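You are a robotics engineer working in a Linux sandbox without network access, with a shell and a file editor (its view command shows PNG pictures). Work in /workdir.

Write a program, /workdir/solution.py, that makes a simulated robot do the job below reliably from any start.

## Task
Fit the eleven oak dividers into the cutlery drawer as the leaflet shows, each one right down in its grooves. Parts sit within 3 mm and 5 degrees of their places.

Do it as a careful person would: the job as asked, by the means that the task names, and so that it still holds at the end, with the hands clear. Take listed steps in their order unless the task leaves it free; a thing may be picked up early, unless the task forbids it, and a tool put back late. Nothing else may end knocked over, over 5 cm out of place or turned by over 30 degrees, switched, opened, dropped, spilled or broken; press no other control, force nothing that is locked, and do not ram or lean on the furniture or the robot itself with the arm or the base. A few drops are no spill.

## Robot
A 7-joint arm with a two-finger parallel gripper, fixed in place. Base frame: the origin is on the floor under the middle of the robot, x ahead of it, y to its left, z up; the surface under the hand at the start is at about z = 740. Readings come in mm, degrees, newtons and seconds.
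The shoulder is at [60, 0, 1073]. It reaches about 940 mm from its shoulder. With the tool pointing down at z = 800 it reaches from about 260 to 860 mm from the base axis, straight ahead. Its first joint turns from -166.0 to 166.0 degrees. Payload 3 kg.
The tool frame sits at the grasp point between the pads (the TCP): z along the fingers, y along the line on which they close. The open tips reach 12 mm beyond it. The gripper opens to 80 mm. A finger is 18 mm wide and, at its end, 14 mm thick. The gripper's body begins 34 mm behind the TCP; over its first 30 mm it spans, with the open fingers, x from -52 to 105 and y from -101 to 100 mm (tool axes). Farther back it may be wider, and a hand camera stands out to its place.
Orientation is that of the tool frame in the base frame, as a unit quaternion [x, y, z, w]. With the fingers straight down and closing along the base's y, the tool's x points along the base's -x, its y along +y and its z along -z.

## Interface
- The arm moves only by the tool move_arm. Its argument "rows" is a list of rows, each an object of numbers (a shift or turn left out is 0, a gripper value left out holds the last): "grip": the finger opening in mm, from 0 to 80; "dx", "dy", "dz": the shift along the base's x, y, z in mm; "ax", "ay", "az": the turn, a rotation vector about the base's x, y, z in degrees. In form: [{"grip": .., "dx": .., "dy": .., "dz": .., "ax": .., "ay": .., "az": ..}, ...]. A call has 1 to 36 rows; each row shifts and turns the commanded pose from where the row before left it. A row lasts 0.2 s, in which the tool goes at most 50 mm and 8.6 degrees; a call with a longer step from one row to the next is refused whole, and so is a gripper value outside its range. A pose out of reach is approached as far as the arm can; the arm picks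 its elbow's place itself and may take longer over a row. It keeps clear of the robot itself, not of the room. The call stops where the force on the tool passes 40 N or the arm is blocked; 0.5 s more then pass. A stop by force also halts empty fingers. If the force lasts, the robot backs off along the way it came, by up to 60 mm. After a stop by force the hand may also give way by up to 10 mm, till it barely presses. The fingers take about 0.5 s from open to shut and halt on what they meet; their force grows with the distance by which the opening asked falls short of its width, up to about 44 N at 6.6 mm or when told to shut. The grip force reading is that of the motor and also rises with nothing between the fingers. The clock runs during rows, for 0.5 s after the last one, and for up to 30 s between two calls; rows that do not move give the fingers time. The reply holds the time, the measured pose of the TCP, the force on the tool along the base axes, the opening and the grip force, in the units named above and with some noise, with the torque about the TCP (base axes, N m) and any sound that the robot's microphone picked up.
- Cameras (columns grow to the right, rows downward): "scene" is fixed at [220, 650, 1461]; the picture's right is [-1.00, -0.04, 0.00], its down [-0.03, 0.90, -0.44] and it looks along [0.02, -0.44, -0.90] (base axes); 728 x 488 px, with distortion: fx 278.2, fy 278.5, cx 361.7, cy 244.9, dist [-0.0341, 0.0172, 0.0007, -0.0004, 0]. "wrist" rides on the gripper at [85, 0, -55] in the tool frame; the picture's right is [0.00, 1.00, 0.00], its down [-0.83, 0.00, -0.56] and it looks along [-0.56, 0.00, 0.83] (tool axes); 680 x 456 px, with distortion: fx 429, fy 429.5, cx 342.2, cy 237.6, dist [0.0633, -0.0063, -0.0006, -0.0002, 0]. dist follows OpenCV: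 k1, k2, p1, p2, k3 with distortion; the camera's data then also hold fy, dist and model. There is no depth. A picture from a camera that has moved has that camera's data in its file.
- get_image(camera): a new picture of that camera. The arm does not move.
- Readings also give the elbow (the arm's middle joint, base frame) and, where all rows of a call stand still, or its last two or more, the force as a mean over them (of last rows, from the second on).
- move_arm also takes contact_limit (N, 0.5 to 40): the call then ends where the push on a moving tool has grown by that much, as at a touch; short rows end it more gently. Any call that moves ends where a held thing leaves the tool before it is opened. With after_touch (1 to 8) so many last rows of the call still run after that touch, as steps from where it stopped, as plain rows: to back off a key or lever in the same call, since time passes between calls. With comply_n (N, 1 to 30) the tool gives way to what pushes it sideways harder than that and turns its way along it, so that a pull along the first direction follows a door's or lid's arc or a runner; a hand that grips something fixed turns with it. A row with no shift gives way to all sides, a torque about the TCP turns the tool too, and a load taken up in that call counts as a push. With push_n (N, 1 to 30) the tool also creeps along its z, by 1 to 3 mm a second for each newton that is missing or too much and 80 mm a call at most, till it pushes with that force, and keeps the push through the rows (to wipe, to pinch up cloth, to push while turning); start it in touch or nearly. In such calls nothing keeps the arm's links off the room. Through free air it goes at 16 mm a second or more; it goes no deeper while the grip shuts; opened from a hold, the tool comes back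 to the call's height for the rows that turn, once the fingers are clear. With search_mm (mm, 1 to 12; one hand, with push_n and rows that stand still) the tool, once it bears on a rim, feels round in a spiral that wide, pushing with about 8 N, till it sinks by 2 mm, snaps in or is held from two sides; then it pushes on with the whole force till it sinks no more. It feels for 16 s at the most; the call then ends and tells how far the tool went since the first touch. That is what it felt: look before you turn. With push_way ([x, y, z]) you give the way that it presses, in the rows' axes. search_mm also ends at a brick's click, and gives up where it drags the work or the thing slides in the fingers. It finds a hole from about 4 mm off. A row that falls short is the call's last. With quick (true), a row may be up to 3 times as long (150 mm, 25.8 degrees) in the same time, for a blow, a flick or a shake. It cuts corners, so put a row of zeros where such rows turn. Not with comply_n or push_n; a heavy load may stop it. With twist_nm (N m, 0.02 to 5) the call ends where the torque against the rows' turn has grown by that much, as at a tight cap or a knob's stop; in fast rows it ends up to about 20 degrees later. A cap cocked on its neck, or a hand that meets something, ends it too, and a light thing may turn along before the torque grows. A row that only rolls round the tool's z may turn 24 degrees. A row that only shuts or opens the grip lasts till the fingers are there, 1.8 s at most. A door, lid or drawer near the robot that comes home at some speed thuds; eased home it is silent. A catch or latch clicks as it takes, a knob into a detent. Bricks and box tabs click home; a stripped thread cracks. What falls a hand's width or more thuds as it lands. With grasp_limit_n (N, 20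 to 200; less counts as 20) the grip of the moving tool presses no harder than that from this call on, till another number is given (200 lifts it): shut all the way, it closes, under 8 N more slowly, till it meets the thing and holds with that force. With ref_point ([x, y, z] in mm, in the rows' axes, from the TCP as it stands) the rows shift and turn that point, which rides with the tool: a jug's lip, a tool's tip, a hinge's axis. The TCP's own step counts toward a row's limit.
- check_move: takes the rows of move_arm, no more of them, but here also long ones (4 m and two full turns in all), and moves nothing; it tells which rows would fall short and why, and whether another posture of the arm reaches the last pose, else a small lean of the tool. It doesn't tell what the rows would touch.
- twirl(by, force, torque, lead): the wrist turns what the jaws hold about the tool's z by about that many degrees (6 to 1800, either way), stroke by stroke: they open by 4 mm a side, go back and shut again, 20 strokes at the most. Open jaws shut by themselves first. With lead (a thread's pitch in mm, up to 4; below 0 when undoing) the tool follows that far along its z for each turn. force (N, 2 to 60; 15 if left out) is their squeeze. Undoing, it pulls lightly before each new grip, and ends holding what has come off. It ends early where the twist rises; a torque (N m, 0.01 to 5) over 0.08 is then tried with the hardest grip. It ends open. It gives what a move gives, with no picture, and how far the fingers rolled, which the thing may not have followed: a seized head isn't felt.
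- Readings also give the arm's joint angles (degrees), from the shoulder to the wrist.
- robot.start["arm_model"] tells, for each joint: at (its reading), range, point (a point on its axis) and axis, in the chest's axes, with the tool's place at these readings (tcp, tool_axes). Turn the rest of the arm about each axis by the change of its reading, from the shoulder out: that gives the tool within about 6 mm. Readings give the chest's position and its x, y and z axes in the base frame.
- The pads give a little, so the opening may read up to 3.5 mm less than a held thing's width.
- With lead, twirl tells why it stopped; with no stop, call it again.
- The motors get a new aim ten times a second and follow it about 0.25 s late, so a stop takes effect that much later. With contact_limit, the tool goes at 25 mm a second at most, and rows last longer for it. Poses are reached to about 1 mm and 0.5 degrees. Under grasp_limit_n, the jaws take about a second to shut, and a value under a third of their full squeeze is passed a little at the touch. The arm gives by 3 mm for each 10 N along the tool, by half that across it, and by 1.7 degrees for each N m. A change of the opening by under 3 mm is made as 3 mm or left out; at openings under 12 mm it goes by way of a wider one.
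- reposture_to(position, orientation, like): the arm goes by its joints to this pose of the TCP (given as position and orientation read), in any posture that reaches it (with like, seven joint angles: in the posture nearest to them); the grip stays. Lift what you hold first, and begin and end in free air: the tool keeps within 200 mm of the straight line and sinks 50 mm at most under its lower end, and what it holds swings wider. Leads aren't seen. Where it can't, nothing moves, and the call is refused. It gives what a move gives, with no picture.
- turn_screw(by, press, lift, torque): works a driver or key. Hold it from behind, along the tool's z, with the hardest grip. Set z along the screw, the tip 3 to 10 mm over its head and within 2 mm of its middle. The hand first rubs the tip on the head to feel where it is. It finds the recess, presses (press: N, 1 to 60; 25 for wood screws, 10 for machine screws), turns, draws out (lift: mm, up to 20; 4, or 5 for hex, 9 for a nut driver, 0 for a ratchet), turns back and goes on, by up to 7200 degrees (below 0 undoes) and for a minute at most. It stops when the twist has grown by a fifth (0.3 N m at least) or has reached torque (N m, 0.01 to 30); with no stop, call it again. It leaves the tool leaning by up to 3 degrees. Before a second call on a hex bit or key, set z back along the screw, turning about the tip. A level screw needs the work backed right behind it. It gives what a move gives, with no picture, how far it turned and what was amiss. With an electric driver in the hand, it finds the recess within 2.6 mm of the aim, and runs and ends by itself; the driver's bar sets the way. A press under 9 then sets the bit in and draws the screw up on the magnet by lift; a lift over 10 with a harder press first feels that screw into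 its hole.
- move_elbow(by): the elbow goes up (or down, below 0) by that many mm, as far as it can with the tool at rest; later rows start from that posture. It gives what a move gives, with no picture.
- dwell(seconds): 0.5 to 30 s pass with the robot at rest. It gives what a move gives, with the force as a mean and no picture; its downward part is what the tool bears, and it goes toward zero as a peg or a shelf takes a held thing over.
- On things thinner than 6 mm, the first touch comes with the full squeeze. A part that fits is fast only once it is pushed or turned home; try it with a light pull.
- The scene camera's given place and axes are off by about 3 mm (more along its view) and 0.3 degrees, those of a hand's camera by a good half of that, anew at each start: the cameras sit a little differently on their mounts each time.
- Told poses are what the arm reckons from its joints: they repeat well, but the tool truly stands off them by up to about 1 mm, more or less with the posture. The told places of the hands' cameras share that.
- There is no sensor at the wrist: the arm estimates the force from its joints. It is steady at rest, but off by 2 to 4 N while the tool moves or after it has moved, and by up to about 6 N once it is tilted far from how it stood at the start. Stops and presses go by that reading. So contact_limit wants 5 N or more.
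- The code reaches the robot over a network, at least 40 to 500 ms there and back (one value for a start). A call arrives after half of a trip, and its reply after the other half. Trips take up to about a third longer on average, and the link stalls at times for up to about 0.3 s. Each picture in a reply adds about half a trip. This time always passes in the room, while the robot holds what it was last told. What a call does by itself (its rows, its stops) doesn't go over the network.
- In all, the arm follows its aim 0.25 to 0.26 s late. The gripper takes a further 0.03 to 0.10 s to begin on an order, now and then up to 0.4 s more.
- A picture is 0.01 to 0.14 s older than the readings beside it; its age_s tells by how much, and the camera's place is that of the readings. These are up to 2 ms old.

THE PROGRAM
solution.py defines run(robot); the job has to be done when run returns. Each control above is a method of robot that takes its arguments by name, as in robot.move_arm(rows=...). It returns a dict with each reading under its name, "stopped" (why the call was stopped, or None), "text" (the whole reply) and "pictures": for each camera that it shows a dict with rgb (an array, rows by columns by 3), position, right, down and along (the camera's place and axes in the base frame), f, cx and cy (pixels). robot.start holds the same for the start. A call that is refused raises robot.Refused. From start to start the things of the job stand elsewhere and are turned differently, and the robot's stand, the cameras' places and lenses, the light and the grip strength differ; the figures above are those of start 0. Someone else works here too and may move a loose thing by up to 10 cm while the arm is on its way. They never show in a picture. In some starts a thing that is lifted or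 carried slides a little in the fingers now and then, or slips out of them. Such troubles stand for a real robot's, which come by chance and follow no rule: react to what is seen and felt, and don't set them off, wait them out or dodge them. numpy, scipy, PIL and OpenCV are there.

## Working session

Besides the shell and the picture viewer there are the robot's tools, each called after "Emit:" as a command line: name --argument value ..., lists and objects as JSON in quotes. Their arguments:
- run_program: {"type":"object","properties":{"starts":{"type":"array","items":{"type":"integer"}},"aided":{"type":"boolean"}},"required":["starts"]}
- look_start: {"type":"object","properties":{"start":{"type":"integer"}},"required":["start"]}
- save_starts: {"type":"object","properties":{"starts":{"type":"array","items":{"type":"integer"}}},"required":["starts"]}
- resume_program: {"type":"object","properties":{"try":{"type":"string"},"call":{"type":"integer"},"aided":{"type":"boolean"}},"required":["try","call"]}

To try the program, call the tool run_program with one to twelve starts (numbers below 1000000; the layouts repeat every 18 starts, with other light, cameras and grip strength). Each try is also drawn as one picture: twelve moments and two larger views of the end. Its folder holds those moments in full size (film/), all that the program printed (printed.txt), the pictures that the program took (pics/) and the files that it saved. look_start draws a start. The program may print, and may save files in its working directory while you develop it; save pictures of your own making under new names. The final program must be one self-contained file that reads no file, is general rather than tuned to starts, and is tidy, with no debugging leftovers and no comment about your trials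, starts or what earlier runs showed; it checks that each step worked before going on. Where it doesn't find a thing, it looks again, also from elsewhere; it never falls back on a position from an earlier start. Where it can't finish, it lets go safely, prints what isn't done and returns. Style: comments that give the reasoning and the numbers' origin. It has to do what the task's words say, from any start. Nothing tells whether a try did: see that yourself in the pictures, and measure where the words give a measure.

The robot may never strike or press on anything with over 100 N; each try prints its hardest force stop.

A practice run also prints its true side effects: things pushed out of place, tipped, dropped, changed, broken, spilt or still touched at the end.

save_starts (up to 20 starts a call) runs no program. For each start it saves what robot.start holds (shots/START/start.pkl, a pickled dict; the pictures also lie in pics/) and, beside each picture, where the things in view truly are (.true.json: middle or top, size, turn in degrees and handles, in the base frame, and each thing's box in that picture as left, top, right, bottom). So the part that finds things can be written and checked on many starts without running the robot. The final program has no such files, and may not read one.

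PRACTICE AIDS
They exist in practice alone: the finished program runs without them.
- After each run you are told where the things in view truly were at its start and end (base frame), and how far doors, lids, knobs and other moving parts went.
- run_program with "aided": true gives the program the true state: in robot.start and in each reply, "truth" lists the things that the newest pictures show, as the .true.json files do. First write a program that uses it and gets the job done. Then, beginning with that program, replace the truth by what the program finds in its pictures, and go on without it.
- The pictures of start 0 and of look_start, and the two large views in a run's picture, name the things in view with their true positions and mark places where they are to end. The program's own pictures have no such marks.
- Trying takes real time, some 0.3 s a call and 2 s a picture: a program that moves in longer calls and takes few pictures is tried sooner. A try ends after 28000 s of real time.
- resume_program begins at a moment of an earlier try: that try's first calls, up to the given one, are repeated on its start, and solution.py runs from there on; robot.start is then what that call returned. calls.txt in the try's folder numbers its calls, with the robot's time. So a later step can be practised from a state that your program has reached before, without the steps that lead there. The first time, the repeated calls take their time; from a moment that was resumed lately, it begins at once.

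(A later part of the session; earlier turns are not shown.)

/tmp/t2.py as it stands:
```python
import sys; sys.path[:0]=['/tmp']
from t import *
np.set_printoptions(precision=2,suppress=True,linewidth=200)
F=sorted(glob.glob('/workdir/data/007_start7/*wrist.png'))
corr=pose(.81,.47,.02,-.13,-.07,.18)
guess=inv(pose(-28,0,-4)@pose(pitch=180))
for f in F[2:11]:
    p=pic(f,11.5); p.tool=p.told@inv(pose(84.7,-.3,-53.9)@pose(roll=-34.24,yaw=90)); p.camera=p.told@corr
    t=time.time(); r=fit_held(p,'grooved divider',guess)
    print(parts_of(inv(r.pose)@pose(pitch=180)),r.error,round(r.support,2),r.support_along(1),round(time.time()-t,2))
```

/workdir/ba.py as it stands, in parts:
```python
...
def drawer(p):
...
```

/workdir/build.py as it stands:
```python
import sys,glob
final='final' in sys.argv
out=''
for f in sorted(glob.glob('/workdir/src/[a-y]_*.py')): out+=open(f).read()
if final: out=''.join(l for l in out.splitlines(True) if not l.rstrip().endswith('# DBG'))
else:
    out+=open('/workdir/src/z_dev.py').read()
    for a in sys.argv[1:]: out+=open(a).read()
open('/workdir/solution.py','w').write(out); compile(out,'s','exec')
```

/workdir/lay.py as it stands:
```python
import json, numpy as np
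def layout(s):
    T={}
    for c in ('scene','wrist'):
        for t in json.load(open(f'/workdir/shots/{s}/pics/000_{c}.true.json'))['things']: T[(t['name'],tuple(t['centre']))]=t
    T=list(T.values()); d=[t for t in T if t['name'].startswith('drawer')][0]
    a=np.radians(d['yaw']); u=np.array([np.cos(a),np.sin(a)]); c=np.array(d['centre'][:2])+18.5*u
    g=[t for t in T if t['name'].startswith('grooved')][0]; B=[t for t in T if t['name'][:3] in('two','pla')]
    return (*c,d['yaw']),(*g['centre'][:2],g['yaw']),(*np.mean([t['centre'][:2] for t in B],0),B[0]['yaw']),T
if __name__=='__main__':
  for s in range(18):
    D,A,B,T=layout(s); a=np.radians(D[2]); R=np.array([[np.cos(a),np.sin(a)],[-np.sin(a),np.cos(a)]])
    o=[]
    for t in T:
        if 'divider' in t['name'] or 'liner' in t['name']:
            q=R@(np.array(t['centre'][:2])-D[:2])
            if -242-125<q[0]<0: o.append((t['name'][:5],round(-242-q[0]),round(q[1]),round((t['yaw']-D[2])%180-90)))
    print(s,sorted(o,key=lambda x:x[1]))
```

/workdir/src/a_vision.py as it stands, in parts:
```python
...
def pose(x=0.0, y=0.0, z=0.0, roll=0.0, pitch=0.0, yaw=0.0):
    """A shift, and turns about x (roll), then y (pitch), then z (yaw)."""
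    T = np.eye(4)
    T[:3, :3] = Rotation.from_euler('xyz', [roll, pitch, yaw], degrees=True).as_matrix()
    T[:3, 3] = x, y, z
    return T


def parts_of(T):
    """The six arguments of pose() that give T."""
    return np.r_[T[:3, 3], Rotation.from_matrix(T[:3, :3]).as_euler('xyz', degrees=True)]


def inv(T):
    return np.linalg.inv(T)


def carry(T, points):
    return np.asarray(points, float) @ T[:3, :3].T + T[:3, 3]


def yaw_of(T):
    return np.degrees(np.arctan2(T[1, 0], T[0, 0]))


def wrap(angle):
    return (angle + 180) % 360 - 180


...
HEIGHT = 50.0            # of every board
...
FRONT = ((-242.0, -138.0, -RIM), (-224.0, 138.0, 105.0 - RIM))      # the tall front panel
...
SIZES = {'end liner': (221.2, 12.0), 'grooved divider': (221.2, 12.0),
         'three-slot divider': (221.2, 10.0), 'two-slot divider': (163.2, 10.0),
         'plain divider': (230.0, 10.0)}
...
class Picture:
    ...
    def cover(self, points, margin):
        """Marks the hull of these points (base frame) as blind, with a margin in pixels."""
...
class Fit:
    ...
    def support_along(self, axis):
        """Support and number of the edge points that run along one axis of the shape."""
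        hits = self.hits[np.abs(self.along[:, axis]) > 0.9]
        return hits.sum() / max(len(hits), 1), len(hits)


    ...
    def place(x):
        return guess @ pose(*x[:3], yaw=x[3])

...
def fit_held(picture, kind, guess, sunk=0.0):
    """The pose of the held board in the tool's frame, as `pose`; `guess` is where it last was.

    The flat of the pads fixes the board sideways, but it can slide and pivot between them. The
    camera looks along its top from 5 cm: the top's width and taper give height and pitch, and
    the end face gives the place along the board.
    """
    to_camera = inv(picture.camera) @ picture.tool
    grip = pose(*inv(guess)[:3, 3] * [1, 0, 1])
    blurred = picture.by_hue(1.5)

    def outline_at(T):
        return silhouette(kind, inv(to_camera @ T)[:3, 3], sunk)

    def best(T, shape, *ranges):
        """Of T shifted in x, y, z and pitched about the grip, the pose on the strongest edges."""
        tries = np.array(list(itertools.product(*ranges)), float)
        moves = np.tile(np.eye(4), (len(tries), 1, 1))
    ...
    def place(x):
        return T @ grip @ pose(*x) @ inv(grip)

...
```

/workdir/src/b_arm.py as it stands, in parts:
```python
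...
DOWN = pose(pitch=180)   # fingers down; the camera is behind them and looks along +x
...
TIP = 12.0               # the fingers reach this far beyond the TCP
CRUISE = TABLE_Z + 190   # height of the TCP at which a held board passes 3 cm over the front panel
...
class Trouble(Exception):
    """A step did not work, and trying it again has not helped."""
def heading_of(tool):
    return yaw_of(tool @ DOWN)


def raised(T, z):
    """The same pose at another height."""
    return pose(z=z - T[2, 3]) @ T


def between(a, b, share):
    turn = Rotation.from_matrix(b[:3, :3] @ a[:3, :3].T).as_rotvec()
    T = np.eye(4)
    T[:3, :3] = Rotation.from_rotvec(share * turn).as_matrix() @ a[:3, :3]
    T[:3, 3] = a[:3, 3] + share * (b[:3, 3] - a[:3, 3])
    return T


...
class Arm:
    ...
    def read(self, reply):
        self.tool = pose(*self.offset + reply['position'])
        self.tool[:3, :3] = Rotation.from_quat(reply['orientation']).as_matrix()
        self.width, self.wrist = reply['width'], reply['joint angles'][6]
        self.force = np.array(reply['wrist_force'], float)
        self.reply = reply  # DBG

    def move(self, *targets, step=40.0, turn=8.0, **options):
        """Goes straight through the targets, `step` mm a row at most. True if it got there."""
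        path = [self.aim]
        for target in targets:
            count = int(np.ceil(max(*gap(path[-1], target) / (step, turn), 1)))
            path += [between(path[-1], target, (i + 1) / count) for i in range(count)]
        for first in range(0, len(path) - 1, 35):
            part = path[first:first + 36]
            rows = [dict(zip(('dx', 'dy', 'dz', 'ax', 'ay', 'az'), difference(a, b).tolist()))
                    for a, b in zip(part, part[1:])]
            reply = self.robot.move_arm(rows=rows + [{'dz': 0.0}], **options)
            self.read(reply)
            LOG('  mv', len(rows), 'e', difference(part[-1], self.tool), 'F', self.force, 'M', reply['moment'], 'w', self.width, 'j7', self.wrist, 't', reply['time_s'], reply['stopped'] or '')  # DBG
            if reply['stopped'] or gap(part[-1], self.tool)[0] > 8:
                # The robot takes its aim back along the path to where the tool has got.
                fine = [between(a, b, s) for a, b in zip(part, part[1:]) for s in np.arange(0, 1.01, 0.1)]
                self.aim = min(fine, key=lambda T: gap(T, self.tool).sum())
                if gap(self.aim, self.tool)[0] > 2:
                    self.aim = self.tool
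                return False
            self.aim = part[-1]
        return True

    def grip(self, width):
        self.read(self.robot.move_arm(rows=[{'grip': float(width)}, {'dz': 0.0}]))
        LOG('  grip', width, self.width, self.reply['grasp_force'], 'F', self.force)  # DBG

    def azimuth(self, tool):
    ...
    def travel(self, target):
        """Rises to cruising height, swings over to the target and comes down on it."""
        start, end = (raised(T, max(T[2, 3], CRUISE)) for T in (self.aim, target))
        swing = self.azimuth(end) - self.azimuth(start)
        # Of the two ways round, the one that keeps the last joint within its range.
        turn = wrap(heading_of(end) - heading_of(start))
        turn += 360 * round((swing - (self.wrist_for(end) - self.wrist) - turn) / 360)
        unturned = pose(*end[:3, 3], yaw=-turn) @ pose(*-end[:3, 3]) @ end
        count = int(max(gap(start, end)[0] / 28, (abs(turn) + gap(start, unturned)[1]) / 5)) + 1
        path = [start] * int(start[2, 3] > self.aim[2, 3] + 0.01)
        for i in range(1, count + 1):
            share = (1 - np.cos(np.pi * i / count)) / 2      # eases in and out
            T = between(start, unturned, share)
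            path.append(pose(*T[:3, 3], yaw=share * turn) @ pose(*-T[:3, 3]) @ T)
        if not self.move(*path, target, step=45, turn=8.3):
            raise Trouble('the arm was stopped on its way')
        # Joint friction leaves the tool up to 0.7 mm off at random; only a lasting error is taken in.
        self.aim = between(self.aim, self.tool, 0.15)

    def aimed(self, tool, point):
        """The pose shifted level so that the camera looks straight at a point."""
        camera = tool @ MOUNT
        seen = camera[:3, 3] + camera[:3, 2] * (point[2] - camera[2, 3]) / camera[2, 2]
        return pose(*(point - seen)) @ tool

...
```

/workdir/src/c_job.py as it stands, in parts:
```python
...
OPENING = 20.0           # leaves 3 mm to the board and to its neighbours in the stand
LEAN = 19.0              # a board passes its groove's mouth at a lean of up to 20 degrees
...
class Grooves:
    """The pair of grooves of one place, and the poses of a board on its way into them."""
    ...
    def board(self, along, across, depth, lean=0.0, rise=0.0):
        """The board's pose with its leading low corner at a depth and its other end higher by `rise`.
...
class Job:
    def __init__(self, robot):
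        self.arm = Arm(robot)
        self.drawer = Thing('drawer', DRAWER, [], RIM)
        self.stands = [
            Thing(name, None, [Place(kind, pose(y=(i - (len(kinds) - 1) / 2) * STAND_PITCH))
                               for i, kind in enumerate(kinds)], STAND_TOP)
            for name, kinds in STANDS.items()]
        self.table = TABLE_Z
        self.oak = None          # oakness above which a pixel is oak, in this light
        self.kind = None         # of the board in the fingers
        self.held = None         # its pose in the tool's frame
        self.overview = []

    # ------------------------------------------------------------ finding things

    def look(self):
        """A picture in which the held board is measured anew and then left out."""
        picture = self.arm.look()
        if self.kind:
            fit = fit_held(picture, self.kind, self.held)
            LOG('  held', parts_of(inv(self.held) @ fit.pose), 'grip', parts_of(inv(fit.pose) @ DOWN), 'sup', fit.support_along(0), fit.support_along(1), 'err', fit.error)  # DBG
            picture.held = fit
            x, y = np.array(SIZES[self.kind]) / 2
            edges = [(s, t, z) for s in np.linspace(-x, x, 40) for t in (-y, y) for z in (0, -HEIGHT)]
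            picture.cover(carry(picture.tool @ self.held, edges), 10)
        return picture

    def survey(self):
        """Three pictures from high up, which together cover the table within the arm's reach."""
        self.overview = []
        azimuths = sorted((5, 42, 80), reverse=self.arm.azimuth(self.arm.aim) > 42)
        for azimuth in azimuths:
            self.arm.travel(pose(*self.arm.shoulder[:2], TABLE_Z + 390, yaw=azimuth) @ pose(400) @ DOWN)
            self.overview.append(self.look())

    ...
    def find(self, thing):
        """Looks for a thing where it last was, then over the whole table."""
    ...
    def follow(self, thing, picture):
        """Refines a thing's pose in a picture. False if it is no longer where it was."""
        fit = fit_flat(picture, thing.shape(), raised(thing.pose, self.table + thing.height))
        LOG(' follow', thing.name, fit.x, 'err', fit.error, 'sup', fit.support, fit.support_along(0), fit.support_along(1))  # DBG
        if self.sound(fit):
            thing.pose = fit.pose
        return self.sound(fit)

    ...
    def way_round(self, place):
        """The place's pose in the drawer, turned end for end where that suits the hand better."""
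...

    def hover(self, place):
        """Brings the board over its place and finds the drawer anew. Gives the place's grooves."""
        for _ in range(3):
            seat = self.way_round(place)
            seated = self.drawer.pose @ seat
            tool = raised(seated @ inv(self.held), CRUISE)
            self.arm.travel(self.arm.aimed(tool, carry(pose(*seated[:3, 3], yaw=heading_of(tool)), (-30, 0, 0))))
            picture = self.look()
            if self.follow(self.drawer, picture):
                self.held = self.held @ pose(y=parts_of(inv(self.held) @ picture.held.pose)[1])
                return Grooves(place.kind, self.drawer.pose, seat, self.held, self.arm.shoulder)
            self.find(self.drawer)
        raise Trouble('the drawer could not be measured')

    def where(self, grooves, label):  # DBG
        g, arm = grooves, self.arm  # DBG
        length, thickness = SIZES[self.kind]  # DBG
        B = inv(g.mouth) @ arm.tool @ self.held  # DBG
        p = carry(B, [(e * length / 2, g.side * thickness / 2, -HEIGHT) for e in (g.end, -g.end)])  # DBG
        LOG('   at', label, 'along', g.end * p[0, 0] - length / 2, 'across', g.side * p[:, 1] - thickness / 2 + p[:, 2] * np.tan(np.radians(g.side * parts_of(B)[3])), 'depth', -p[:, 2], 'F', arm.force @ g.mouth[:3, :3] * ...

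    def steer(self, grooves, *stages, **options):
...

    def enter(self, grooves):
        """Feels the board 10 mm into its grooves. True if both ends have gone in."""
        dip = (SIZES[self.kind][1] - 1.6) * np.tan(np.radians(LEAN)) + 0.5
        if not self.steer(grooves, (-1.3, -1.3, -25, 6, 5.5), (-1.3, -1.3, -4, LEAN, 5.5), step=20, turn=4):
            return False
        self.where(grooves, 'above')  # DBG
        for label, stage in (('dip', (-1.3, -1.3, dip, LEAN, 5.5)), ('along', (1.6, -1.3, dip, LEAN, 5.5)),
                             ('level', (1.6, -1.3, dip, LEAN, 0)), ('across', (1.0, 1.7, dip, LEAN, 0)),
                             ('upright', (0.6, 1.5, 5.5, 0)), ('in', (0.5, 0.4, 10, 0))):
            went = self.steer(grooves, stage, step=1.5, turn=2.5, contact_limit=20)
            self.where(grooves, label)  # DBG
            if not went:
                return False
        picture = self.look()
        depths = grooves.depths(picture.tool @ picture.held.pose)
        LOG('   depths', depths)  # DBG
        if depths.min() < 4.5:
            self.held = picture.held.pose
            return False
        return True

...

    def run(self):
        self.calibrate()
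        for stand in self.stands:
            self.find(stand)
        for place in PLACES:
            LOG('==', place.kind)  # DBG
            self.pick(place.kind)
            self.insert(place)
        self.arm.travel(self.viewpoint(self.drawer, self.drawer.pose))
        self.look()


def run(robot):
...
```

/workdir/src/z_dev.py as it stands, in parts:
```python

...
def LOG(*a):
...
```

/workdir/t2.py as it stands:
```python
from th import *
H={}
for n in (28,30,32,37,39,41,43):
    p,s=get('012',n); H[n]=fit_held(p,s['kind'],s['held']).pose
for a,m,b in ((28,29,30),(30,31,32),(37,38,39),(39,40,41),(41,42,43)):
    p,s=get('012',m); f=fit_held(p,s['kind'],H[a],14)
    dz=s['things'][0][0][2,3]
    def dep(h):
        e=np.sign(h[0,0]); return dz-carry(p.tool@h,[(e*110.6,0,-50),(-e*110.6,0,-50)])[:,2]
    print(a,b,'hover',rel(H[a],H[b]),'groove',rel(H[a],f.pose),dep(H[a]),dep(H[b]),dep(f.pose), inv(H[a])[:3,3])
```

```bash
cd /workdir; python - <<'EOF'
s=open('src/a_vision.py').read()
s=s.replace("    grip = pose(*inv(guess)[:3, 3] * [1, 0, 1])\n","    grip = pose(*inv(guess)[:3, 3] * [1, 0, 1] - [0, 0, 5])      # the middle of the pads' hold\n")
open('src/a_vision.py','w').write(s)

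s=open('src/b_arm.py').read()
s=s.replace('''            self.aim = part[-1]
        return True
''','''            self.aim = part[-1]
        if 'contact_limit' not in options:
            # The tool goes in steps of 1 mm and 0.5 degrees, so one reading in free air tells
            # little; an error that lasts is taken in over several.
            self.aim = between(self.aim, self.tool, 0.3)
        return True
''')
s=s.replace('''        # Joint friction leaves the tool up to 0.7 mm off at random; only a lasting error is taken in.
        self.aim = between(self.aim, self.tool, 0.15)
''','')
open('src/b_arm.py','w').write(s)

s=open('src/c_job.py').read()
a=s.index("    def look(self):"); b=s.index("    def survey(self):")
s=s[:a]+'''    def look(self, sunk=0.0):
        """A picture in which the held board is measured anew and then left out."""
        picture = self.arm.look()
        if self.kind:
            fit = fit_held(picture, self.kind, self.held, sunk)
            LOG('  held', sunk, parts_of(inv(self.held @ pose(*inv(self.held)[:3, 3])) @ fit.pose @ pose(*inv(self.held)[:3, 3])), 'sup', fit.support_along(0), fit.support_along(1), fit.support_along(2))  # DBG
            self.measured = fit.support_along(0)[0] > 0.8 and fit.support > 0.75
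            if self.measured:
                self.held = fit.pose
            x, y = np.array(SIZES[self.kind]) / 2
            edges = [(s, t, z) for s in np.linspace(-x, x, 40) for t in (-y, y) for z in (0, -HEIGHT)]
            picture.cover(carry(picture.tool @ self.held, edges), 10)
        return picture

'''+s[b:]
s=s.replace('''        self.overview = []

    # ----''','''        self.measured = False    # whether the last picture showed that pose clearly
        self.overview = []

    # ----''',1)
a=s.index("    def hover(self, place):"); b=s.index("    def where(self")
s=s[:a]+'''    def hover(self, place):
        """Brings the board over its place and measures both anew. Gives the place's grooves."""
        for aside in (0, 25, -25, 50, 0):
            seat = self.way_round(place)
            # Short of the drawer's ends, its pale floor lies behind the board on both sides.
            over = self.drawer.pose @ pose(np.clip(seat[0, 3], -140, 140) - seat[0, 3]) @ seat @ pose(y=aside)
            tool = raised(over @ inv(self.held), CRUISE)
            self.arm.travel(self.arm.aimed(tool, carry(pose(*over[:3, 3], yaw=heading_of(tool)), (-30, 0, 0))))
            if not self.follow(self.drawer, self.look()):
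                self.find(self.drawer)
            elif self.measured:
                return Grooves(place.kind, self.drawer.pose, seat, self.held, self.arm.shoulder)
        raise Trouble(f'the {place.kind} and the drawer could not be measured')

'''+s[b:]
a=s.index("    def enter(self"); b=s.index("    def run(self):")
s=s[:a]+'''    def depths(self, grooves):
        """How deep the held board's two ends are in the grooves, by a new picture."""
        self.look(sunk=max(grooves.depths(self.arm.tool @ self.held)[0], 0) + 5)
        depths = grooves.depths(self.arm.tool @ self.held)
        LOG('   depths', depths, self.measured)  # DBG
        return depths

    def enter(self, grooves):
        """Feels the board 14 mm into its grooves. True if both ends have gone in."""
        dip = (SIZES[self.kind][1] - 1.6) * np.tan(np.radians(LEAN)) + 0.5
        self.arm.move(raised(grooves.board(-1.3, -1.3, -25, 6, 5.5) @ inv(self.held), self.arm.aim[2, 3]))
        if not self.steer(grooves, (-1.3, -1.3, -25, 6, 5.5), (-1.3, -1.3, -4, LEAN, 5.5), step=20, turn=4):
            return False
        self.where(grooves, 'above')  # DBG
        for label, stage in (('dip', (-1.3, -1.3, dip, LEAN, 5.5)), ('along', (1.6, -1.3, dip, LEAN, 5.5)),
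                             ('level', (1.6, -1.3, dip, LEAN, -3)), ('across', (1.0, 2.2, dip, LEAN, -3)),
                             ('upright', (0.6, 2.0, 5.5, 0, -2)), ('in', (0.3, 0.5, 14, 0))):
            went = self.steer(grooves, stage, step=1.5, turn=2.5, contact_limit=20)
            self.where(grooves, label)  # DBG
            if not went:
                return False
        return self.depths(grooves).min() > 6.5

    def lower(self, grooves):
        """Takes the board down its grooves as far as the fingers can follow it. True if it is right down."""
        if self.kind == 'end liner':
            tips = (grooves.board(0, 0, 0) @ inv(self.held))[2, 3] - TIP - self.drawer.pose[2, 3]
            depth, lean = (tips - (FRONT[1][2] - 16), 2) if grooves.at_front else (tips - 1.5, 0)
            self.steer(grooves, (0.3, 0.5, depth, lean), step=3, contact_limit=12)
            self.where(grooves, 'down')  # DBG
            return False
        goals = [(HEIGHT / 2 - 4, 3), (HEIGHT / 2 + 4, 1.2)] * (self.kind == 'two-slot divider')
        for depth, step in goals + [(grooves.deep - 4, 3), (grooves.deep + 3, 1.2)]:
            for _ in range(3):
                went = self.steer(grooves, (0.3, 0.5, depth), step=step, contact_limit=9)
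                self.where(grooves, 'down')  # DBG
                reached = grooves.depths(self.arm.tool @ self.held).mean()
                if went or reached > grooves.deep - 1.5:
                    break
                ring = [(0.3 + 1.8 * np.cos(a), 0.3 + 1.8 * np.sin(a), reached + 1.2)
                        for a in np.radians(np.arange(45, 406, 90))]
                self.steer(grooves, *ring, (0.5, 0.4, reached + 1.2), step=1.2, contact_limit=20)
                self.where(grooves, 'wiggled')  # DBG
            else:
                return False
        return self.depths(grooves).min() > grooves.deep - 2

    def press(self, place):
        """Presses a board down with the shut fingers. Gives how far its top then stands proud."""
        arm = self.arm
        seated = self.drawer.pose @ place.pose
        spot = seated @ pose(28 * (place.kind == 'three-slot divider'))
        if place.kind == 'end liner':
            spot = spot @ pose(y=9, roll=-10)
        turn = 180 * (abs(wrap(yaw_of(seated) - heading_of(arm.aim))) > 90)
        tool = spot @ pose(z=TIP, yaw=turn) @ DOWN
        arm.move(raised(arm.aim, tool[2, 3] + 60), step=10)
        arm.grip(0)
        arm.move(pose(z=60) @ tool, step=10)
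        arm.move(pose(z=5) @ tool, step=4, contact_limit=12)
        arm.move(pose(z=-4) @ tool, step=1, contact_limit=10)
        proud = arm.tool[2, 3] - tool[2, 3]
        LOG(' press', proud, arm.force)  # DBG
        arm.move(pose(z=30) @ arm.aim, step=8)
        return proud

    def insert(self, place):
        for _ in range(4):
            grooves = self.hover(place)
            if self.enter(grooves):
                down = self.lower(grooves)
                self.arm.grip(15 if grooves.at_front else OPENING)
                self.kind = None
                self.drawer.boards.append(place)
                self.arm.move(pose(z=30) @ self.arm.aim, step=8)
                if not down:
                    self.press(place)
                return
            LOG(' RETRY')  # DBG
            self.arm.move(raised(self.arm.aim, self.drawer.pose[2, 3] + 75), step=6)
        raise Trouble(f'a {place.kind} would not go into its grooves')

'''+s[b:]
open('src/c_job.py','w').write(s)
EOF
python build.py; python t2.py; python lay.py | head -40
```

```text
28 30 hover [ 0.18 -0.05 -0.01  0.49  2.5   0.13] groove [0.28 0.04 0.   0.52 2.05 0.15] [9.45 7.63] [12.41  0.94] [11.87  2.13] [-41.57   0.24  -3.49]
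30 32 hover [ 0.26  0.01  0.19 -0.19  2.44 -0.04] groove [ 0.31  0.07  0.01 -0.31  1.92 -0.03] [8.42 6.81] [11.12  0.08] [10.7   1.66] [-41.38   0.19  -3.48]
37 39 hover [0.33 0.02 0.35 1.05 2.58 0.03] groove [ 0.29 -0.03 -0.    0.81  1.69  0.07] [10.18  7.06] [12.81 -0.26] [12.15  2.52] [-42.86   0.24  -3.26]
39 41 hover [-0.45 -0.08 -0.17 -0.63 -4.46 -0.15] groove [-0.59 -0.1  -0.   -0.36 -4.12 -0.15] [4.92 7.84] [-0.37 19.72] [-0.11 18.68] [-42.55   0.27  -3.62]
41 43 hover [-0.37 -0.04  0.31  0.18 -4.48  0.04] groove [-0.53 -0.05  0.03  0.26 -4.47  0.05] [5.74 7.19] [-0.01 18.7 ] [ 0.3  18.96] [-43.01   0.18  -3.49]
0 [('end l', 82, 16, -1), ('three', 116, 16, -1)]
1 [('end l', 107, 55, -5)]
2 [('end l', 89, 78, -6), ('three', 122, 81, -6)]
3 [('end l', 89, 129, 12), ('three', 121, 121, 12)]
4 [('end l', 109, -17, -10)]
5 [('end l', 120, 0, 20)]
6 [('end l', 80, 29, 5), ('three', 113, 27, 5)]
7 [('end l', 96, 41, -21)]
8 [('end l', 106, 4, 15)]
9 [('end l', 91, 37, -9), ('three', 124, 43, -9)]
10 [('two-s', 77, 115, -14), ('plain', 108, 123, -14)]
11 [('end l', 82, 144, -10), ('three', 114, 150, -10)]
12 [('end l', 112, 8, 1)]
13 []
14 [('two-s', 102, -135, -15)]
15 [('two-s', 82, -108, 34), ('plain', 109, -127, 34)]
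16 [('end l', 79, 29, 5), ('three', 111, 27, 5)]
17 [('end l', 100, 25, -3)]
```

```bash
cd /workdir; sed -i 's/pose(y=9, roll=-10)/pose(y=8, roll=-10)/' src/c_job.py; python build.py
```

```text
(no output)
```

Emit:
run_program --starts '[7,9,3,15]'

```text
start 7: the program ran to its end; ended at 664 s after 324 calls; force stops 0; side effects: none; picture: runs/013_start7/film.png
truly, at the start (base frame, mm): drawer carcass middle [400.0, 419.0, 792.0], turned -38.0 degrees; end liner middle [123.0, 733.0, 771.0], turned 31.0 degrees; end liner middle [174.0, 648.0, 771.0], turned 31.0 degrees; grooved divider middle [140.0, 705.0, 771.0], turned 31.0 degrees; three-slot divider middle [107.0, 762.0, 771.0], turned 31.0 degrees; three-slot divider middle [157.0, 677.0, 771.0], turned 31.0 degrees; two-slot divider middle [601.0, 157.0, 771.0], turned 66.0 degrees; two-slot divider middle [662.0, 131.0, 771.0], turned 66.0 degrees; two-slot divider middle [722.0, 104.0, 771.0], turned 66.0 degrees; plain divider middle [632.0, 144.0, 771.0], turned 66.0 degrees; plain divider middle [692.0, 117.0, 771.0], turned 66.0 degrees; plain divider middle [752.0, 91.0, 771.0], turned 66.0 degrees; slotted stand middle [140.0, 705.0, 749.0], turned -59.0 degrees
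truly, at the end (base frame, mm): drawer carcass middle [399.0, 420.0, 792.0], turned -38.0 degrees; end liner middle [574.0, 282.0, 777.0], turned 52.0 degrees; end liner middle [254.0, 535.0, 777.0], turned -128.0 degrees; grooved divider middle [441.0, 387.0, 777.0], turned 52.0 degrees; three-slot divider middle [529.0, 317.0, 777.0], turned 52.0 degrees; three-slot divider middle [485.0, 352.0, 777.0], turned 52.0 degrees; two-slot divider middle [507.0, 335.0, 777.0], turned 142.0 degrees; two-slot divider middle [472.0, 291.0, 777.0], turned 142.0 degrees; two-slot divider middle [542.0, 378.0, 777.0], turned 142.0 degrees; plain divider middle [348.0, 460.0, 777.0], turned 142.0 degrees; plain divider middle [313.0, 417.0, 777.0], turned 142.0 degrees; plain divider middle [383.0, 505.0, 777.0], turned 142.0 degrees
solution.py:434: RuntimeWarning: Mean of empty slice.
  return poses[(strength.mean(1) - 0.02 * np.linalg.norm(tries, axis=1)).argmax()]
  ret = um.true_divide(

start 9: the program ran to its end; ended at 635 s after 351 calls; force stops 0; side effects: none; picture: runs/013_start9/film.png
truly, at the start (base frame, mm): drawer carcass middle [448.0, 265.0, 792.0], turned -48.0 degrees; end liner middle [211.0, 607.0, 771.0], turned 33.0 degrees; end liner middle [265.0, 524.0, 771.0], turned 33.0 degrees; grooved divider middle [229.0, 579.0, 771.0], turned 33.0 degrees; three-slot divider middle [192.0, 634.0, 771.0], turned 33.0 degrees; three-slot divider middle [247.0, 552.0, 771.0], turned 33.0 degrees; two-slot divider middle [759.0, 162.0, 771.0], turned 54.0 degrees; two-slot divider middle [813.0, 124.0, 771.0], turned 54.0 degrees; two-slot divider middle [866.0, 85.0, 771.0], turned 54.0 degrees; plain divider middle [786.0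, 143.0, 771.0], turned 54.0 degrees; plain divider middle [840.0, 104.0, 771.0], turned 54.0 degrees; plain divider middle [893.0, 66.0, 771.0], turned 54.0 degrees; slotted stand middle [229.0, 579.0, 749.0], turned -57.0 degrees; leaflet middle [665.0, 507.0, 873.0], turned -38.0 degrees
truly, at the end (base frame, mm): drawer carcass middle [447.0, 266.0, 792.0], turned -48.0 degrees; end liner middle [595.0, 101.0, 777.0], turned 42.0 degrees; end liner middle [323.0, 405.0, 777.0], turned -138.0 degrees; grooved divider middle [482.0, 227.0, 777.0], turned 42.0 degrees; three-slot divider middle [557.0, 143.0, 777.0], turned 42.0 degrees; three-slot divider middle [520.0, 185.0, 777.0], turned 42.0 degrees; two-slot divider middle [538.0, 164.0, 777.0], turned 132.0 degrees; two-slot divider middle [497.0, 126.0, 777.0], turned 132.0 degrees; two-slot divider middle [580.0, 201.0, 777.0], turned 132.0 degrees; plain divider middle [402.0, 316.0, 777.0], turned 132.0 degrees; plain divider middle [361.0, 278.0, 777.0], turned 132.0 degrees; plain divider middle [444.0, 353.0, 777.0], turned 132.0 degrees
solution.py:434: RuntimeWarning: Mean of empty slice.
  return poses[(strength.mean(1) - 0.02 * np.linalg.norm(tries, axis=1)).argmax()]
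  ret = um.true_divide(

start 3: the program ran to its end; ended at 135 s after 67 calls; force stops 0; side effects: none; picture: runs/013_start3/film.png
truly, at the start (base frame, mm): drawer carcass middle [474.0, 261.0, 792.0], turned -38.0 degrees; end liner middle [218.0, 598.0, 771.0], turned 64.0 degrees; end liner middle [307.0, 555.0, 771.0], turned 64.0 degrees; grooved divider middle [247.0, 583.0, 771.0], turned 64.0 degrees; three-slot divider middle [188.0, 612.0, 771.0], turned 64.0 degrees; three-slot divider middle [277.0, 569.0, 771.0], turned 64.0 degrees; two-slot divider middle [792.0, 143.0, 771.0], turned 30.0 degrees; two-slot divider middle [825.0, 85.0, 771.0], turned 30.0 degrees; two-slot divider middle [858.0, 28.0, 771.0], turned 30.0 degrees; plain divider middle [808.0, 114.0, 771.0], turned 30.0 degrees; plain divider middle [841.0, 57.0, 771.0], turned 30.0 degrees; plain divider middle [875.0, 0.0, 771.0], turned 30.0 degrees; slotted stand middle [247.0, 583.0, 749.0], turned -26.0 degrees
truly, at the end (base frame, mm): drawer carcass middle [473.0, 262.0, 792.0], turned -38.0 degrees; end liner middle [446.0, 308.0, 789.0], turned 62.0 degrees; end liner middle [330.0, 379.0, 805.0], turned -128.0 degrees; grooved divider middle [219.0, 597.0, 771.0], turned 64.0 degrees; three-slot divider middle [161.0, 625.0, 771.0], turned 64.0 degrees; three-slot divider middle [250.0, 582.0, 771.0], turned 64.0 degrees; two-slot divider middle [792.0, 143.0, 771.0], turned 30.0 degrees; two-slot divider middle [825.0, 85.0, 771.0], turned 30.0 degrees; two-slot divider middle [858.0, 28.0, 771.0], turned 30.0 degrees; plain divider middle [808.0, 114.0, 771.0], turned 30.0 degrees; plain divider middle [841.0, 57.0, 771.0], turned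 30.0 degrees; plain divider middle [875.0, 0.0, 771.0], turned 30.0 degrees; leaflet middle [764.0, 477.0, 873.0], turned -38.0 degrees
Not done: the arm was stopped on its way

start 15: the program ran to its end; ended at 577 s after 312 calls; force stops 0; side effects: cd long3 is still touched; picture: runs/013_start15/film.png
truly, at the start (base frame, mm): drawer carcass middle [419.0, 353.0, 792.0], turned 131.0 degrees; end liner middle [159.0, 651.0, 771.0], turned 30.0 degrees; end liner middle [209.0, 566.0, 771.0], turned 30.0 degrees; grooved divider middle [176.0, 623.0, 771.0], turned 30.0 degrees; three-slot divider middle [142.0, 680.0, 771.0], turned 30.0 degrees; three-slot divider middle [192.0, 594.0, 771.0], turned 30.0 degrees; two-slot divider middle [701.0, 193.0, 771.0], turned 75.0 degrees; two-slot divider middle [765.0, 176.0, 771.0], turned 75.0 degrees; two-slot divider middle [829.0, 159.0, 771.0], turned 75.0 degrees; plain divider middle [733.0, 185.0, 771.0], turned 75.0 degrees; plain divider middle [797.0, 168.0, 771.0], turned 75.0 degrees; plain divider middle [861.0, 150.0, 771.0], turned 75.0 degrees
truly, at the end (base frame, mm): drawer carcass middle [420.0, 352.0, 792.0], turned 131.0 degrees; end liner middle [273.0, 519.0, 777.0], turned -139.0 degrees; end liner middle [542.0, 212.0, 777.0], turned 41.0 degrees; grooved divider middle [386.0, 391.0, 777.0], turned 41.0 degrees; three-slot divider middle [311.0, 476.0, 777.0], turned 41.0 degrees; three-slot divider middle [348.0, 433.0, 777.0], turned 41.0 degrees; two-slot divider middle [330.0, 455.0, 777.0], turned 131.0 degrees; two-slot divider middle [372.0, 492.0, 777.0], turned 131.0 degrees; two-slot divider middle [287.0, 418.0, 777.0], turned 131.0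 degrees; plain divider middle [464.0, 302.0, 777.0], turned 131.0 degrees; plain divider middle [506.0, 339.0, 777.0], turned 131.0 degrees; plain divider middle [359.0, 337.0, 909.0], turned -49.0 degrees; slotted stand middle [176.0, 623.0, 749.0], turned -60.0 degrees; leaflet middle [618.0, 566.0, 873.0], turned -47.0 degrees
solution.py:434: RuntimeWarning: Mean of empty slice.
  return poses[(strength.mean(1) - 0.02 * np.linalg.norm(tries, axis=1)).argmax()]
  ret = um.true_divide(
Not done: the plain divider and the drawer could not be measured
```

```bash
cd /workdir; for s in 7 9 3 15; do cp -r runs/013_start$s data/; done; grep -vE "PIC" runs/013_start3/log.txt | sed -n '/== end/,$p' | sed 's/ M (.*) w/ w/' | cut -c1-260; python lay.py >/dev/null
```

```text
== end liner
 room 31
  mv 28 e [0.34 0.09 0.12 0.12 -0.19 -0.08] F [-0.50 -0.40 -0.30] w 79.90 j7 4.30 t 53.30 
  grip 20.00 20.20 0.10 F [-0.50 -0.30 -0.30]
 follow stand of crosswise boards [-0.26 0.40 -0.10 0.03] err [0.10 0.03 0.11 0.03] sup 1.00 (1.00 496) (0.98 62)
 board grooved divider [-0.03 -0.01 0.06 -0.03] [0.29 0.06 0.42 0.05] (1.00 138) (1.00 18)
  mv 6 e [0.84 0.35 -0.05 0.12 -0.19 -0.08] F [-1.30 0.00 0.40] w 20.20 j7 -2.10 t 56.90 
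  mv 6 e [0.64 -0.25 -0.65 0.12 -0.19 0.02] F [-0.20 0.00 -0.30] w 20.20 j7 -4.00 t 59.00 
  grip 0 11.50 41.90 F [0.20 -0.40 0.00]
 prior [-41.24 -0.46 -4.17 0.32 0.01 0.11]
  mv 9 e [1.04 -0.41 -0.51 -0.03 0.25 -0.14] F [1.20 -1.50 0.70] w 11.50 j7 -0.30 t 63.00 
  grip 20.00 19.50 0.20 F [-0.10 -0.80 0.40]
  mv 8 e [0.69 -0.24 0.14 -0.03 0.25 -0.17] F [-1.40 1.10 0.20] w 19.50 j7 1.10 t 66.70 
 follow stand of crosswise boards [-0.32 -3.52 -0.19 -0.18] err [0.10 0.05 0.10 0.03] sup 0.85 (0.83 556) (0.97 68)
 board end liner [0.16 -0.12 -0.19 -0.07] [0.29 0.06 0.44 0.05] (1.00 142) (1.00 12)
  mv 6 e [0.26 -0.20 -0.43 -0.03 0.25 0.08] F [-0.40 -0.10 -0.70] w 19.50 j7 -6.90 t 68.90 
  mv 6 e [0.46 -0.40 0.07 -0.03 0.25 0.08] F [0.20 -0.20 0.40] w 19.50 j7 -7.90 t 70.90 
  grip 0 11.60 42.00 F [-0.60 0.20 0.40]
 prior [-41.90 0.13 -2.22 0.26 0.07 0.12]
  mv 4 e [-0.32 -0.31 -0.59 -0.00 0.00 0.08] F [0.30 -1.10 -1.10] w 11.50 j7 -7.50 t 74.00 
  mv 35 e [0.01 0.48 0.22 0.15 -0.11 -0.25] F [-0.70 -0.10 0.40] w 11.50 j7 -185.10 t 81.80 
  mv 3 e [-0.15 0.18 0.62 0.15 -0.11 -0.30] F [-0.80 -0.10 -0.40] w 11.50 j7 -186.70 t 83.20 
  held 0.00 [-0.47 -0.55 -3.50 0.44 -0.58 0.17] sup (0.88 88) (1.00 7) (0.81 90)
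 follow drawer [-0.86 1.13 1.26 -0.02] err [0.09 0.08 0.13 0.03] sup 0.94 (0.91 168) (0.95 248)
  mv 2 e [-0.45 -0.02 -0.45 -0.14 -0.06 0.27] F [1.20 -0.10 -0.90] w 11.50 j7 -188.10 t 84.70 
  mv 7 e [-0.09 0.07 -0.36 -0.16 0.17 -0.15] F [0.00 0.80 -0.60] w 11.50 j7 -208.30 t 86.90 
   at above along -1.48 across [-1.05 -3.82] depth [-3.37 -9.76] F [0.63 -0.49 -0.60] M [0.04 -0.18 0.16]
  mv 6 e [-0.69 0.36 0.42 -0.16 0.17 -0.15] F [-1.10 0.30 -0.30] w 11.50 j7 -208.50 t 88.90 
   at dip along -1.63 across [-1.97 -4.74] depth [3.93 -2.46] F [-0.44 -1.05 -0.30] M [0.02 -0.14 0.11]
  mv 2 e [-0.18 0.37 -0.18 -0.16 0.17 -0.15] F [-1.00 0.00 0.20] w 11.50 j7 -208.40 t 90.20 
   at along along 1.60 across [-1.36 -4.13] depth [4.53 -1.86] F [-0.61 -0.79 0.20] M [0.09 -0.05 0.04]
  mv 3 e [-0.18 -0.09 0.36 0.03 -0.04 0.05] F [-2.00 -1.10 0.90] w 11.50 j7 -208.70 t 91.60 
   at level along 1.44 across [-1.58 -0.28] depth [3.67 6.84] F [-2.10 -0.90 0.90] M [0.20 0.20 -0.01]
  mv 3 e [-0.47 0.03 0.16 0.01 0.19 -0.54] F [-2.80 2.00 1.80] w 11.50 j7 -208.70 t 93.00 
   at across along 0.74 across [2.33 1.12] depth [4.02 6.59] F [-0.14 -3.44 1.80] M [0.05 -0.04 -0.33]
  mv 11 e [-0.21 0.38 0.34 0.20 0.15 -0.05] F [-0.50 0.60 -0.40] w 11.50 j7 -177.20 t 96.10 
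   at upright along 0.82 across [1.48 1.28] depth [5.11 7.34] F [0.17 -0.76 -0.40] M [0.09 0.08 -0.19]
  mv 6 e [-0.02 0.83 2.31 0.09 -0.42 0.20] F [-1.00 -0.90 1.10] w 11.60 j7 -176.30 t 98.20 
   at in along 1.25 across [-0.08 0.69] depth [11.27 12.52] F [-1.32 -0.24 1.10] M [0.13 0.10 0.04]
  held 16.30 [0.81 -0.75 0.03 -1.55 9.69 -0.79] sup (0.72 76) (0.00 0) (0.58 62)
   depths [11.35 12.33] False
  mv 2 e [-0.39 0.49 4.33 0.05 -0.52 0.05] F [-3.80 -3.20 8.20] w 11.50 j7 -179.40 t 99.70 
   at down along 0.77 across [-0.09 0.16] depth [13.48 14.87] F [-4.86 -1.03 8.20] M [0.24 0.31 -0.01]
  grip 15 15.70 0.70 F [-0.60 0.20 -1.10]
  mv 4 e [0.01 0.29 0.23 0.06 -0.01 0.06] F [-0.90 -1.80 0.30] w 15.50 j7 -180.20 t 102.80 
  mv 1 e [-0.20 0.20 -0.02 0.04 -0.01 0.04] F [-1.80 -1.80 0.40] w 15.50 j7 -180.20 t 103.80 
  grip 0 0.00 32.60 F [-1.70 -1.80 0.50]
  mv 5 e [0.24 0.20 0.38 -0.23 -0.14 -0.06] F [0.50 -0.50 -0.20] w 0.00 j7 -195.00 t 106.80 
  mv 14 e [0.74 0.70 22.98 0.24 -0.04 -0.04] F [0.50 -1.70 1.70] w 0.00 j7 -196.90 t 109.70 stopped in row 11: the force on the tool changed by as much as was asked; the commanded pose now lies on the row's line, as far along as the tool got
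  mv 32 e [0.24 0.80 32.08 0.08 0.01 -0.03] F [0.60 -0.90 0.60] w 0.00 j7 -196.80 t 111.10 stopped in row 3: the force on the tool changed by as much as was asked; the commanded pose now lies on the row's line, as far along as the tool got
 press 28.08 [0.60 -0.90 0.60]
  mv 4 e [-0.29 -0.13 0.34 0.11 0.03 -0.02] F [-0.80 0.50 0.30] w 0.00 j7 -195.80 t 112.80 
== end liner
  mv 35 e [0.40 -0.40 -0.36 0.03 -0.00 0.20] F [0.80 -1.00 0.30] w 0.00 j7 17.10 t 120.60 
  mv 4 e [0.24 -0.37 -0.16 -0.13 -0.22 0.17] F [0.90 -0.60 0.60] w 0.00 j7 20.30 t 122.20 
  grip 20.00 20.00 0.10 F [0.90 -0.60 0.70]
 follow stand of crosswise boards [0.94 -0.31 -0.31 0.02] err [0.12 0.04 0.16 0.04] sup 0.78 (0.76 397) (1.00 53)
 board end liner [0.05 0.03 0.13 -0.01] [0.30 0.06 0.45 0.05] (0.99 142) (1.00 12)
  mv 6 e [0.40 0.46 0.06 0.03 -0.25 0.16] F [-1.20 -0.30 1.60] w 20.00 j7 24.60 t 125.70 
  mv 7 e [0.10 0.16 0.46 0.03 -0.25 0.16] F [-1.60 1.00 0.70] w 20.00 j7 25.60 t 127.90 
  grip 0 11.50 41.70 F [-0.40 0.30 -0.10]
 prior [-41.78 0.08 -1.63 -0.02 0.15 -0.08]
  mv 4 e [-0.31 -0.49 0.04 -0.12 0.19 -0.10] F [-1.80 -0.10 -0.60] w 11.50 j7 24.80 t 130.90 
  mv 26 e [-110.07 132.09 0.35 0.37 -0.09 3.62] F [-0.90 -1.00 -0.30] w 0.00 j7 -24.30 t 134.80 stopped in row 18: the held thing left the tool; the commanded pose is now the measured one
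```

View /workdir/runs/013_start3/film.png

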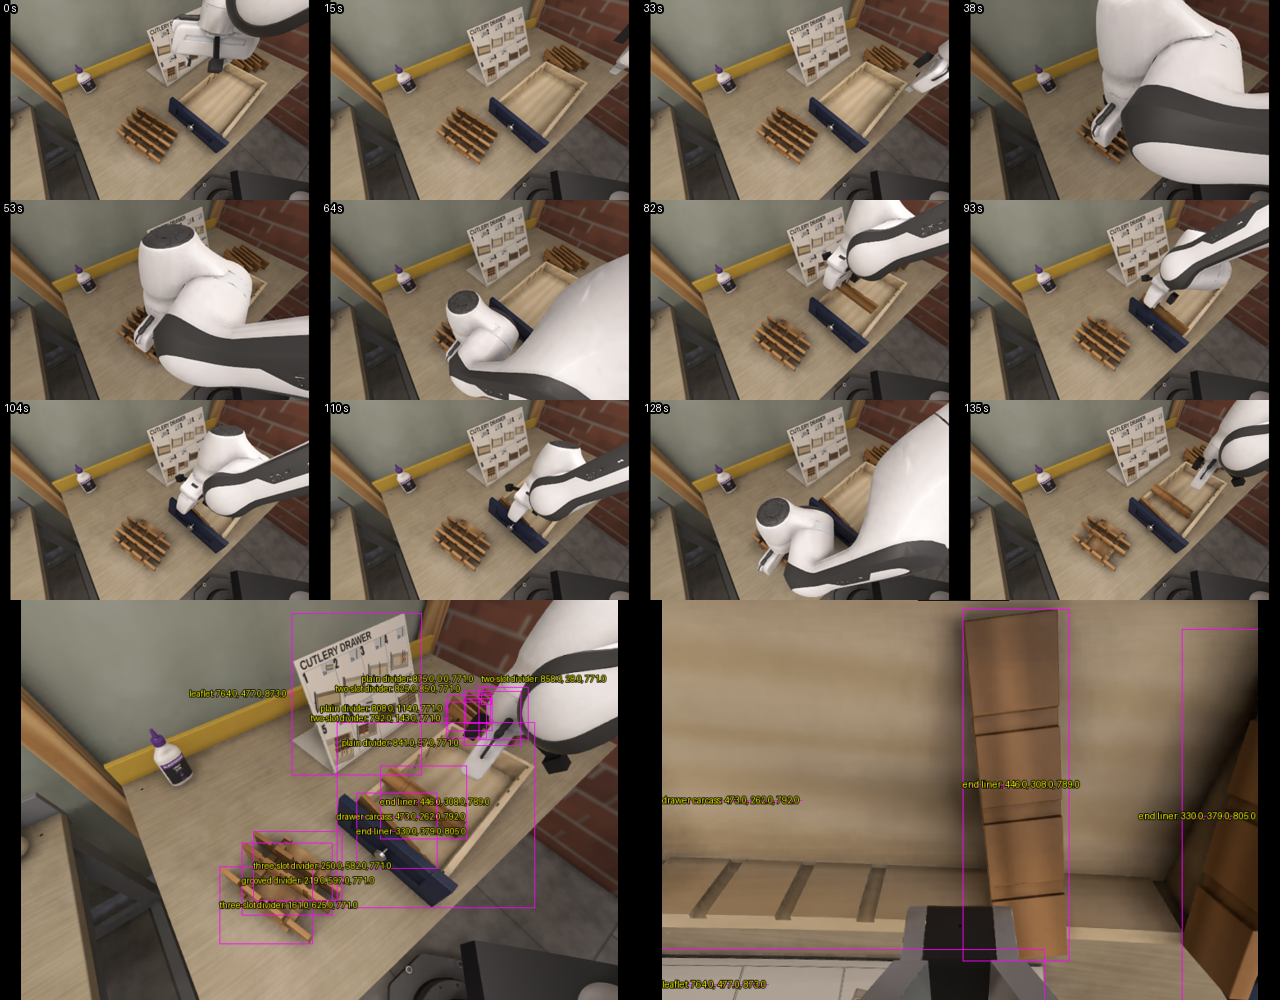

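```bash
cd /workdir; for s in 7 9 15; do echo START $s; grep -E "==|held|depths|press|RETRY|wiggled" runs/013_start$s/log.txt | grep -v "held 6\|held 5" | sed 's/== //; s/ divider//' | awk '/held 0.00/{printf "\n   %s", $0; next} /held/{printf " |%s", $7; next} /depths|press|RETRY/{printf " %s", $0; next} /wiggled/{printf " WIG"; next} {printf "\n%s", substr($0,1,5)}' | sed 's/   */ /g; s/held 0.00//; s/depths//g' | paste -sd' ' | sed 's/ \(end l\|groov\|three\|two-s\|plain\)/\n\1/g' | cut -c1-330; done
```

```text
START 7

end l   [-0.49 -0.24 0.94 0.72 0.03 -0.10] sup (1.00 78) (1.00 7) (1.00 90) |-0.44  [13.83 11.83] True press -1.56 [-0.60 0.40 3.70]
end l   [0.01 -0.21 0.10 -0.03 0.21 0.05] sup (1.00 80) (1.00 7) (1.00 90) |-0.18  [13.89 12.39] True press -1.17 [0.10 1.00 5.70]
groov   [-0.13 -0.26 0.67 0.75 0.14 -0.09] sup (1.00 74) (1.00 7) (1.00 90) |-0.08  [14.38 13.38] True  [56.58 55.29] False
three   [0.13 -0.24 0.02 -0.47 0.13 -0.14] sup (1.00 76) (1.00 5) (0.93 90) |-0.16  [13.13 13.69] True  [56.70 56.71] False
three   [0.16 -0.34 0.76 0.27 -0.12 -0.30] sup (0.88 72) (1.00 5) (1.00 90) |0.25  [13.69 14.80] True  [56.17 55.47] False
two-s   [-0.14 -0.29 1.30 0.13 0.06 -0.32] sup (0.84 80) (1.00 5) (0.72 90) |-1.18  [15.09 12.20] True  [49.02 48.98] False
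two-s   [-0.27 -0.25 1.21 -0.43 0.13 -0.20] sup (0.80 80) (1.00 5) (0.78 90)   [-0.69 -0.22 2.02 -0.71 -1.42 -0.19] sup (0.82 80) (0.00 5) (0.81 90) |-1.05  [15.11 12.96] True WIG WIG WIG press 0.05 [-2.30 -0.70 8.80]
two-s   [-0.45 -0.16 1.77 -0.63 -1.30 -0.17] sup (0.89 84) (0.00 5) (0.84 90) |-1.41  [15.74 11.89] True WIG WIG  [48.63 47.82] False press -0.07 [-2.50 -1.40 6.90]
plain   [0.23 -0.18 0.82 0.36 -0.75 -0.07] sup (1.00 76) (0.00 5) (0.99 90) |-0.60  [14.35 11.76] True  [49.82 48.28] False
plain   [0.20 -0.22 0.02 0.62 -0.12 -0.14] sup (1.00 76) (0.00 5) (0.96 90) |-0.18  [13.73 12.59] True  [50.64 49.56] False
plain   [-0.09 -0.10 0.94 -0.48 -1.15 -0.09] sup (1.00 76) (0.00 5) (1.00 90) |-1.38  [17.05 10.42] True  [50.51 47.78] False press -0.57 [-0.20 -1.10 8.50]
START 9

end l   [0.17 -0.02 -0.03 0.23 0.15 0.10] sup (0.99 80) (1.00 7) (1.00 90) |0.31  [13.72 14.62] True press -0.85 [-1.00 -2.90 5.90]
end l   [0.28 0.02 0.27 -0.43 0.13 0.19] sup (1.00 76) (1.00 7) (1.00 90) |0.37  [13.46 14.68] True press -1.05 [-2.50 -0.20 4.20]
groov   [0.19 0.01 0.33 -0.60 0.05 0.12] sup (1.00 74) (1.00 7) (1.00 90) |0.20  [14.21 14.64] True WIG  [56.36 56.07] False
three   [0.11 -0.07 -0.39 -0.18 1.62 0.06] sup (0.97 73) (1.00 5) (0.57 90) |-2.70  [17.06 5.38] True RETRY   [-0.12 0.05 1.24 0.31 -1.81 0.05] sup (0.91 76) (1.00 5) (0.99 90) |0.41  [13.66 15.78] True  [55.87 56.54] False
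three   [-0.16 0.02 1.47 -0.38 -0.11 0.13] sup (0.96 73) (1.00 5) (1.00 90) |0.09  [14.24 15.35] True  [55.79 54.66] False
two-s   [-0.23 -0.10 1.77 -0.55 -1.00 0.02] sup (0.81 78) (0.00 5) (0.77 90) |-1.40  [15.71 12.09] True WIG WIG WIG press 0.16 [-2.40 -0.10 7.60]
two-s   [0.18 -0.12 1.90 0.08 -0.83 0.18] sup (0.88 78) (0.00 5) (0.69 90) |-0.97  [15.65 12.44] True WIG WIG WIG press 0.07 [-2.40 -0.10 8.80]
two-s   [1.41 -0.02 1.89 -0.65 -0.75 0.07] sup (0.88 59) (0.00 0) (0.86 72) |-1.49  [16.64 12.11] True WIG WIG WIG press 0.94 [-1.30 -0.50 -0.50]
plain   [0.87 0.01 -0.24 -0.15 0.35 0.19] sup (1.00 76) (1.00 5) (0.91 90) |-0.03  [13.70 13.35] True  [50.02 49.92] False
plain   [0.33 0.05 0.33 -0.54 -0.30 0.16] sup (1.00 74) (0.00 5) (0.99 90) |-0.70  [14.11 11.55] True  [50.25 48.13] False
plain   [0.50 -0.05 0.95 -1.08 -1.21 0.05] sup (0.75 57) (0.00 0) (0.87 87)   [0.86 0.32 -1.74 -0.60 1.79 0.38] sup (1.00 58) (0.00 0) (0.92 78) |-0.55  [13.47 12.33] True  [51.39 51.28] False
START 15

end l   [-0.07 0.16 0.30 -0.76 0.14 0.03] sup (1.00 80) (1.00 7) (1.00 90) |-2.67  [18.14 7.93] True press -1.58 [-0.30 -0.30 5.80]
end l   [0.52 0.13 -0.45 -0.10 3.64 0.01] sup (1.00 74) (0.71 7) (1.00 90) |-0.82  [14.17 11.36] True press -0.70 [-0.10 0.10 4.60]
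groov   [-0.06 0.14 -0.05 -0.67 0.16 0.02] sup (1.00 76) (1.00 7) (1.00 90) |-1.80  [15.75 8.86] True  [54.96 53.54] False press -0.50 [-2.00 -1.10 7.00]
three   [0.33 0.16 0.35 -0.74 0.26 0.09] sup (1.00 77) (1.00 5) (1.00 90) |-0.28  [14.11 13.15] True  [56.00 54.87] False
three   [0.55 0.16 0.45 -0.76 0.18 0.01] sup (1.00 78) (1.00 5) (0.96 90) |-0.02  [14.42 14.08] True  [55.56 55.60] False
two-s   [1.22 0.10 0.39 0.42 0.84 0.14] sup (0.87 78) (0.00 5) (0.90 90) |-0.02  [14.05 14.47] True  [49.74 50.10] False
two-s   [1.40 0.05 -2.14 0.10 2.38 -0.01] sup (0.84 83) (0.00 5) (0.90 90) |0.07  [14.12 14.53] True  [48.75 49.45] False
two-s   [-0.58 0.17 2.71 -0.61 -1.82 0.05] sup (0.90 52) (0.00 0) (0.82 72) |-2.38  [17.28 11.30] True WIG WIG WIG press -0.18 [-0.20 -0.50 1.50]
plain   [0.09 0.17 -0.06 -0.71 0.11 0.07] sup (1.00 77) (1.00 5) (1.00 90) |-0.20  [14.43 13.59] True  [50.26 49.79] False
plain   [-0.48 0.15 3.43 0.04 0.06 0.05] sup (1.00 70) (1.00 5) (1.00 90) |-0.11  [14.05 12.74] True  [49.17 51.17] False
plain   [6.29 0.78 -0.26 0.26 -2.37 0.07] sup (0.50 30) (0.20 5) (0.44 90)   [-3.64 1.08 -0.78 -0.50 0.78 0.27] sup (0.60 40) (0.00 0) (0.55 66)   [-4.40 -0.52 -2.62 0.08 -0.61 0.17] sup (0.35 55) (0.00 0) (0.73 59)   [7.34 0.88 -2.23 0.18 -0.78 0.06] sup (0.41 32) (0.40 5) (0.43 90)   [7.05 0.93 -2.56 0.09 -0.68 0.09] sup (0.41
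```

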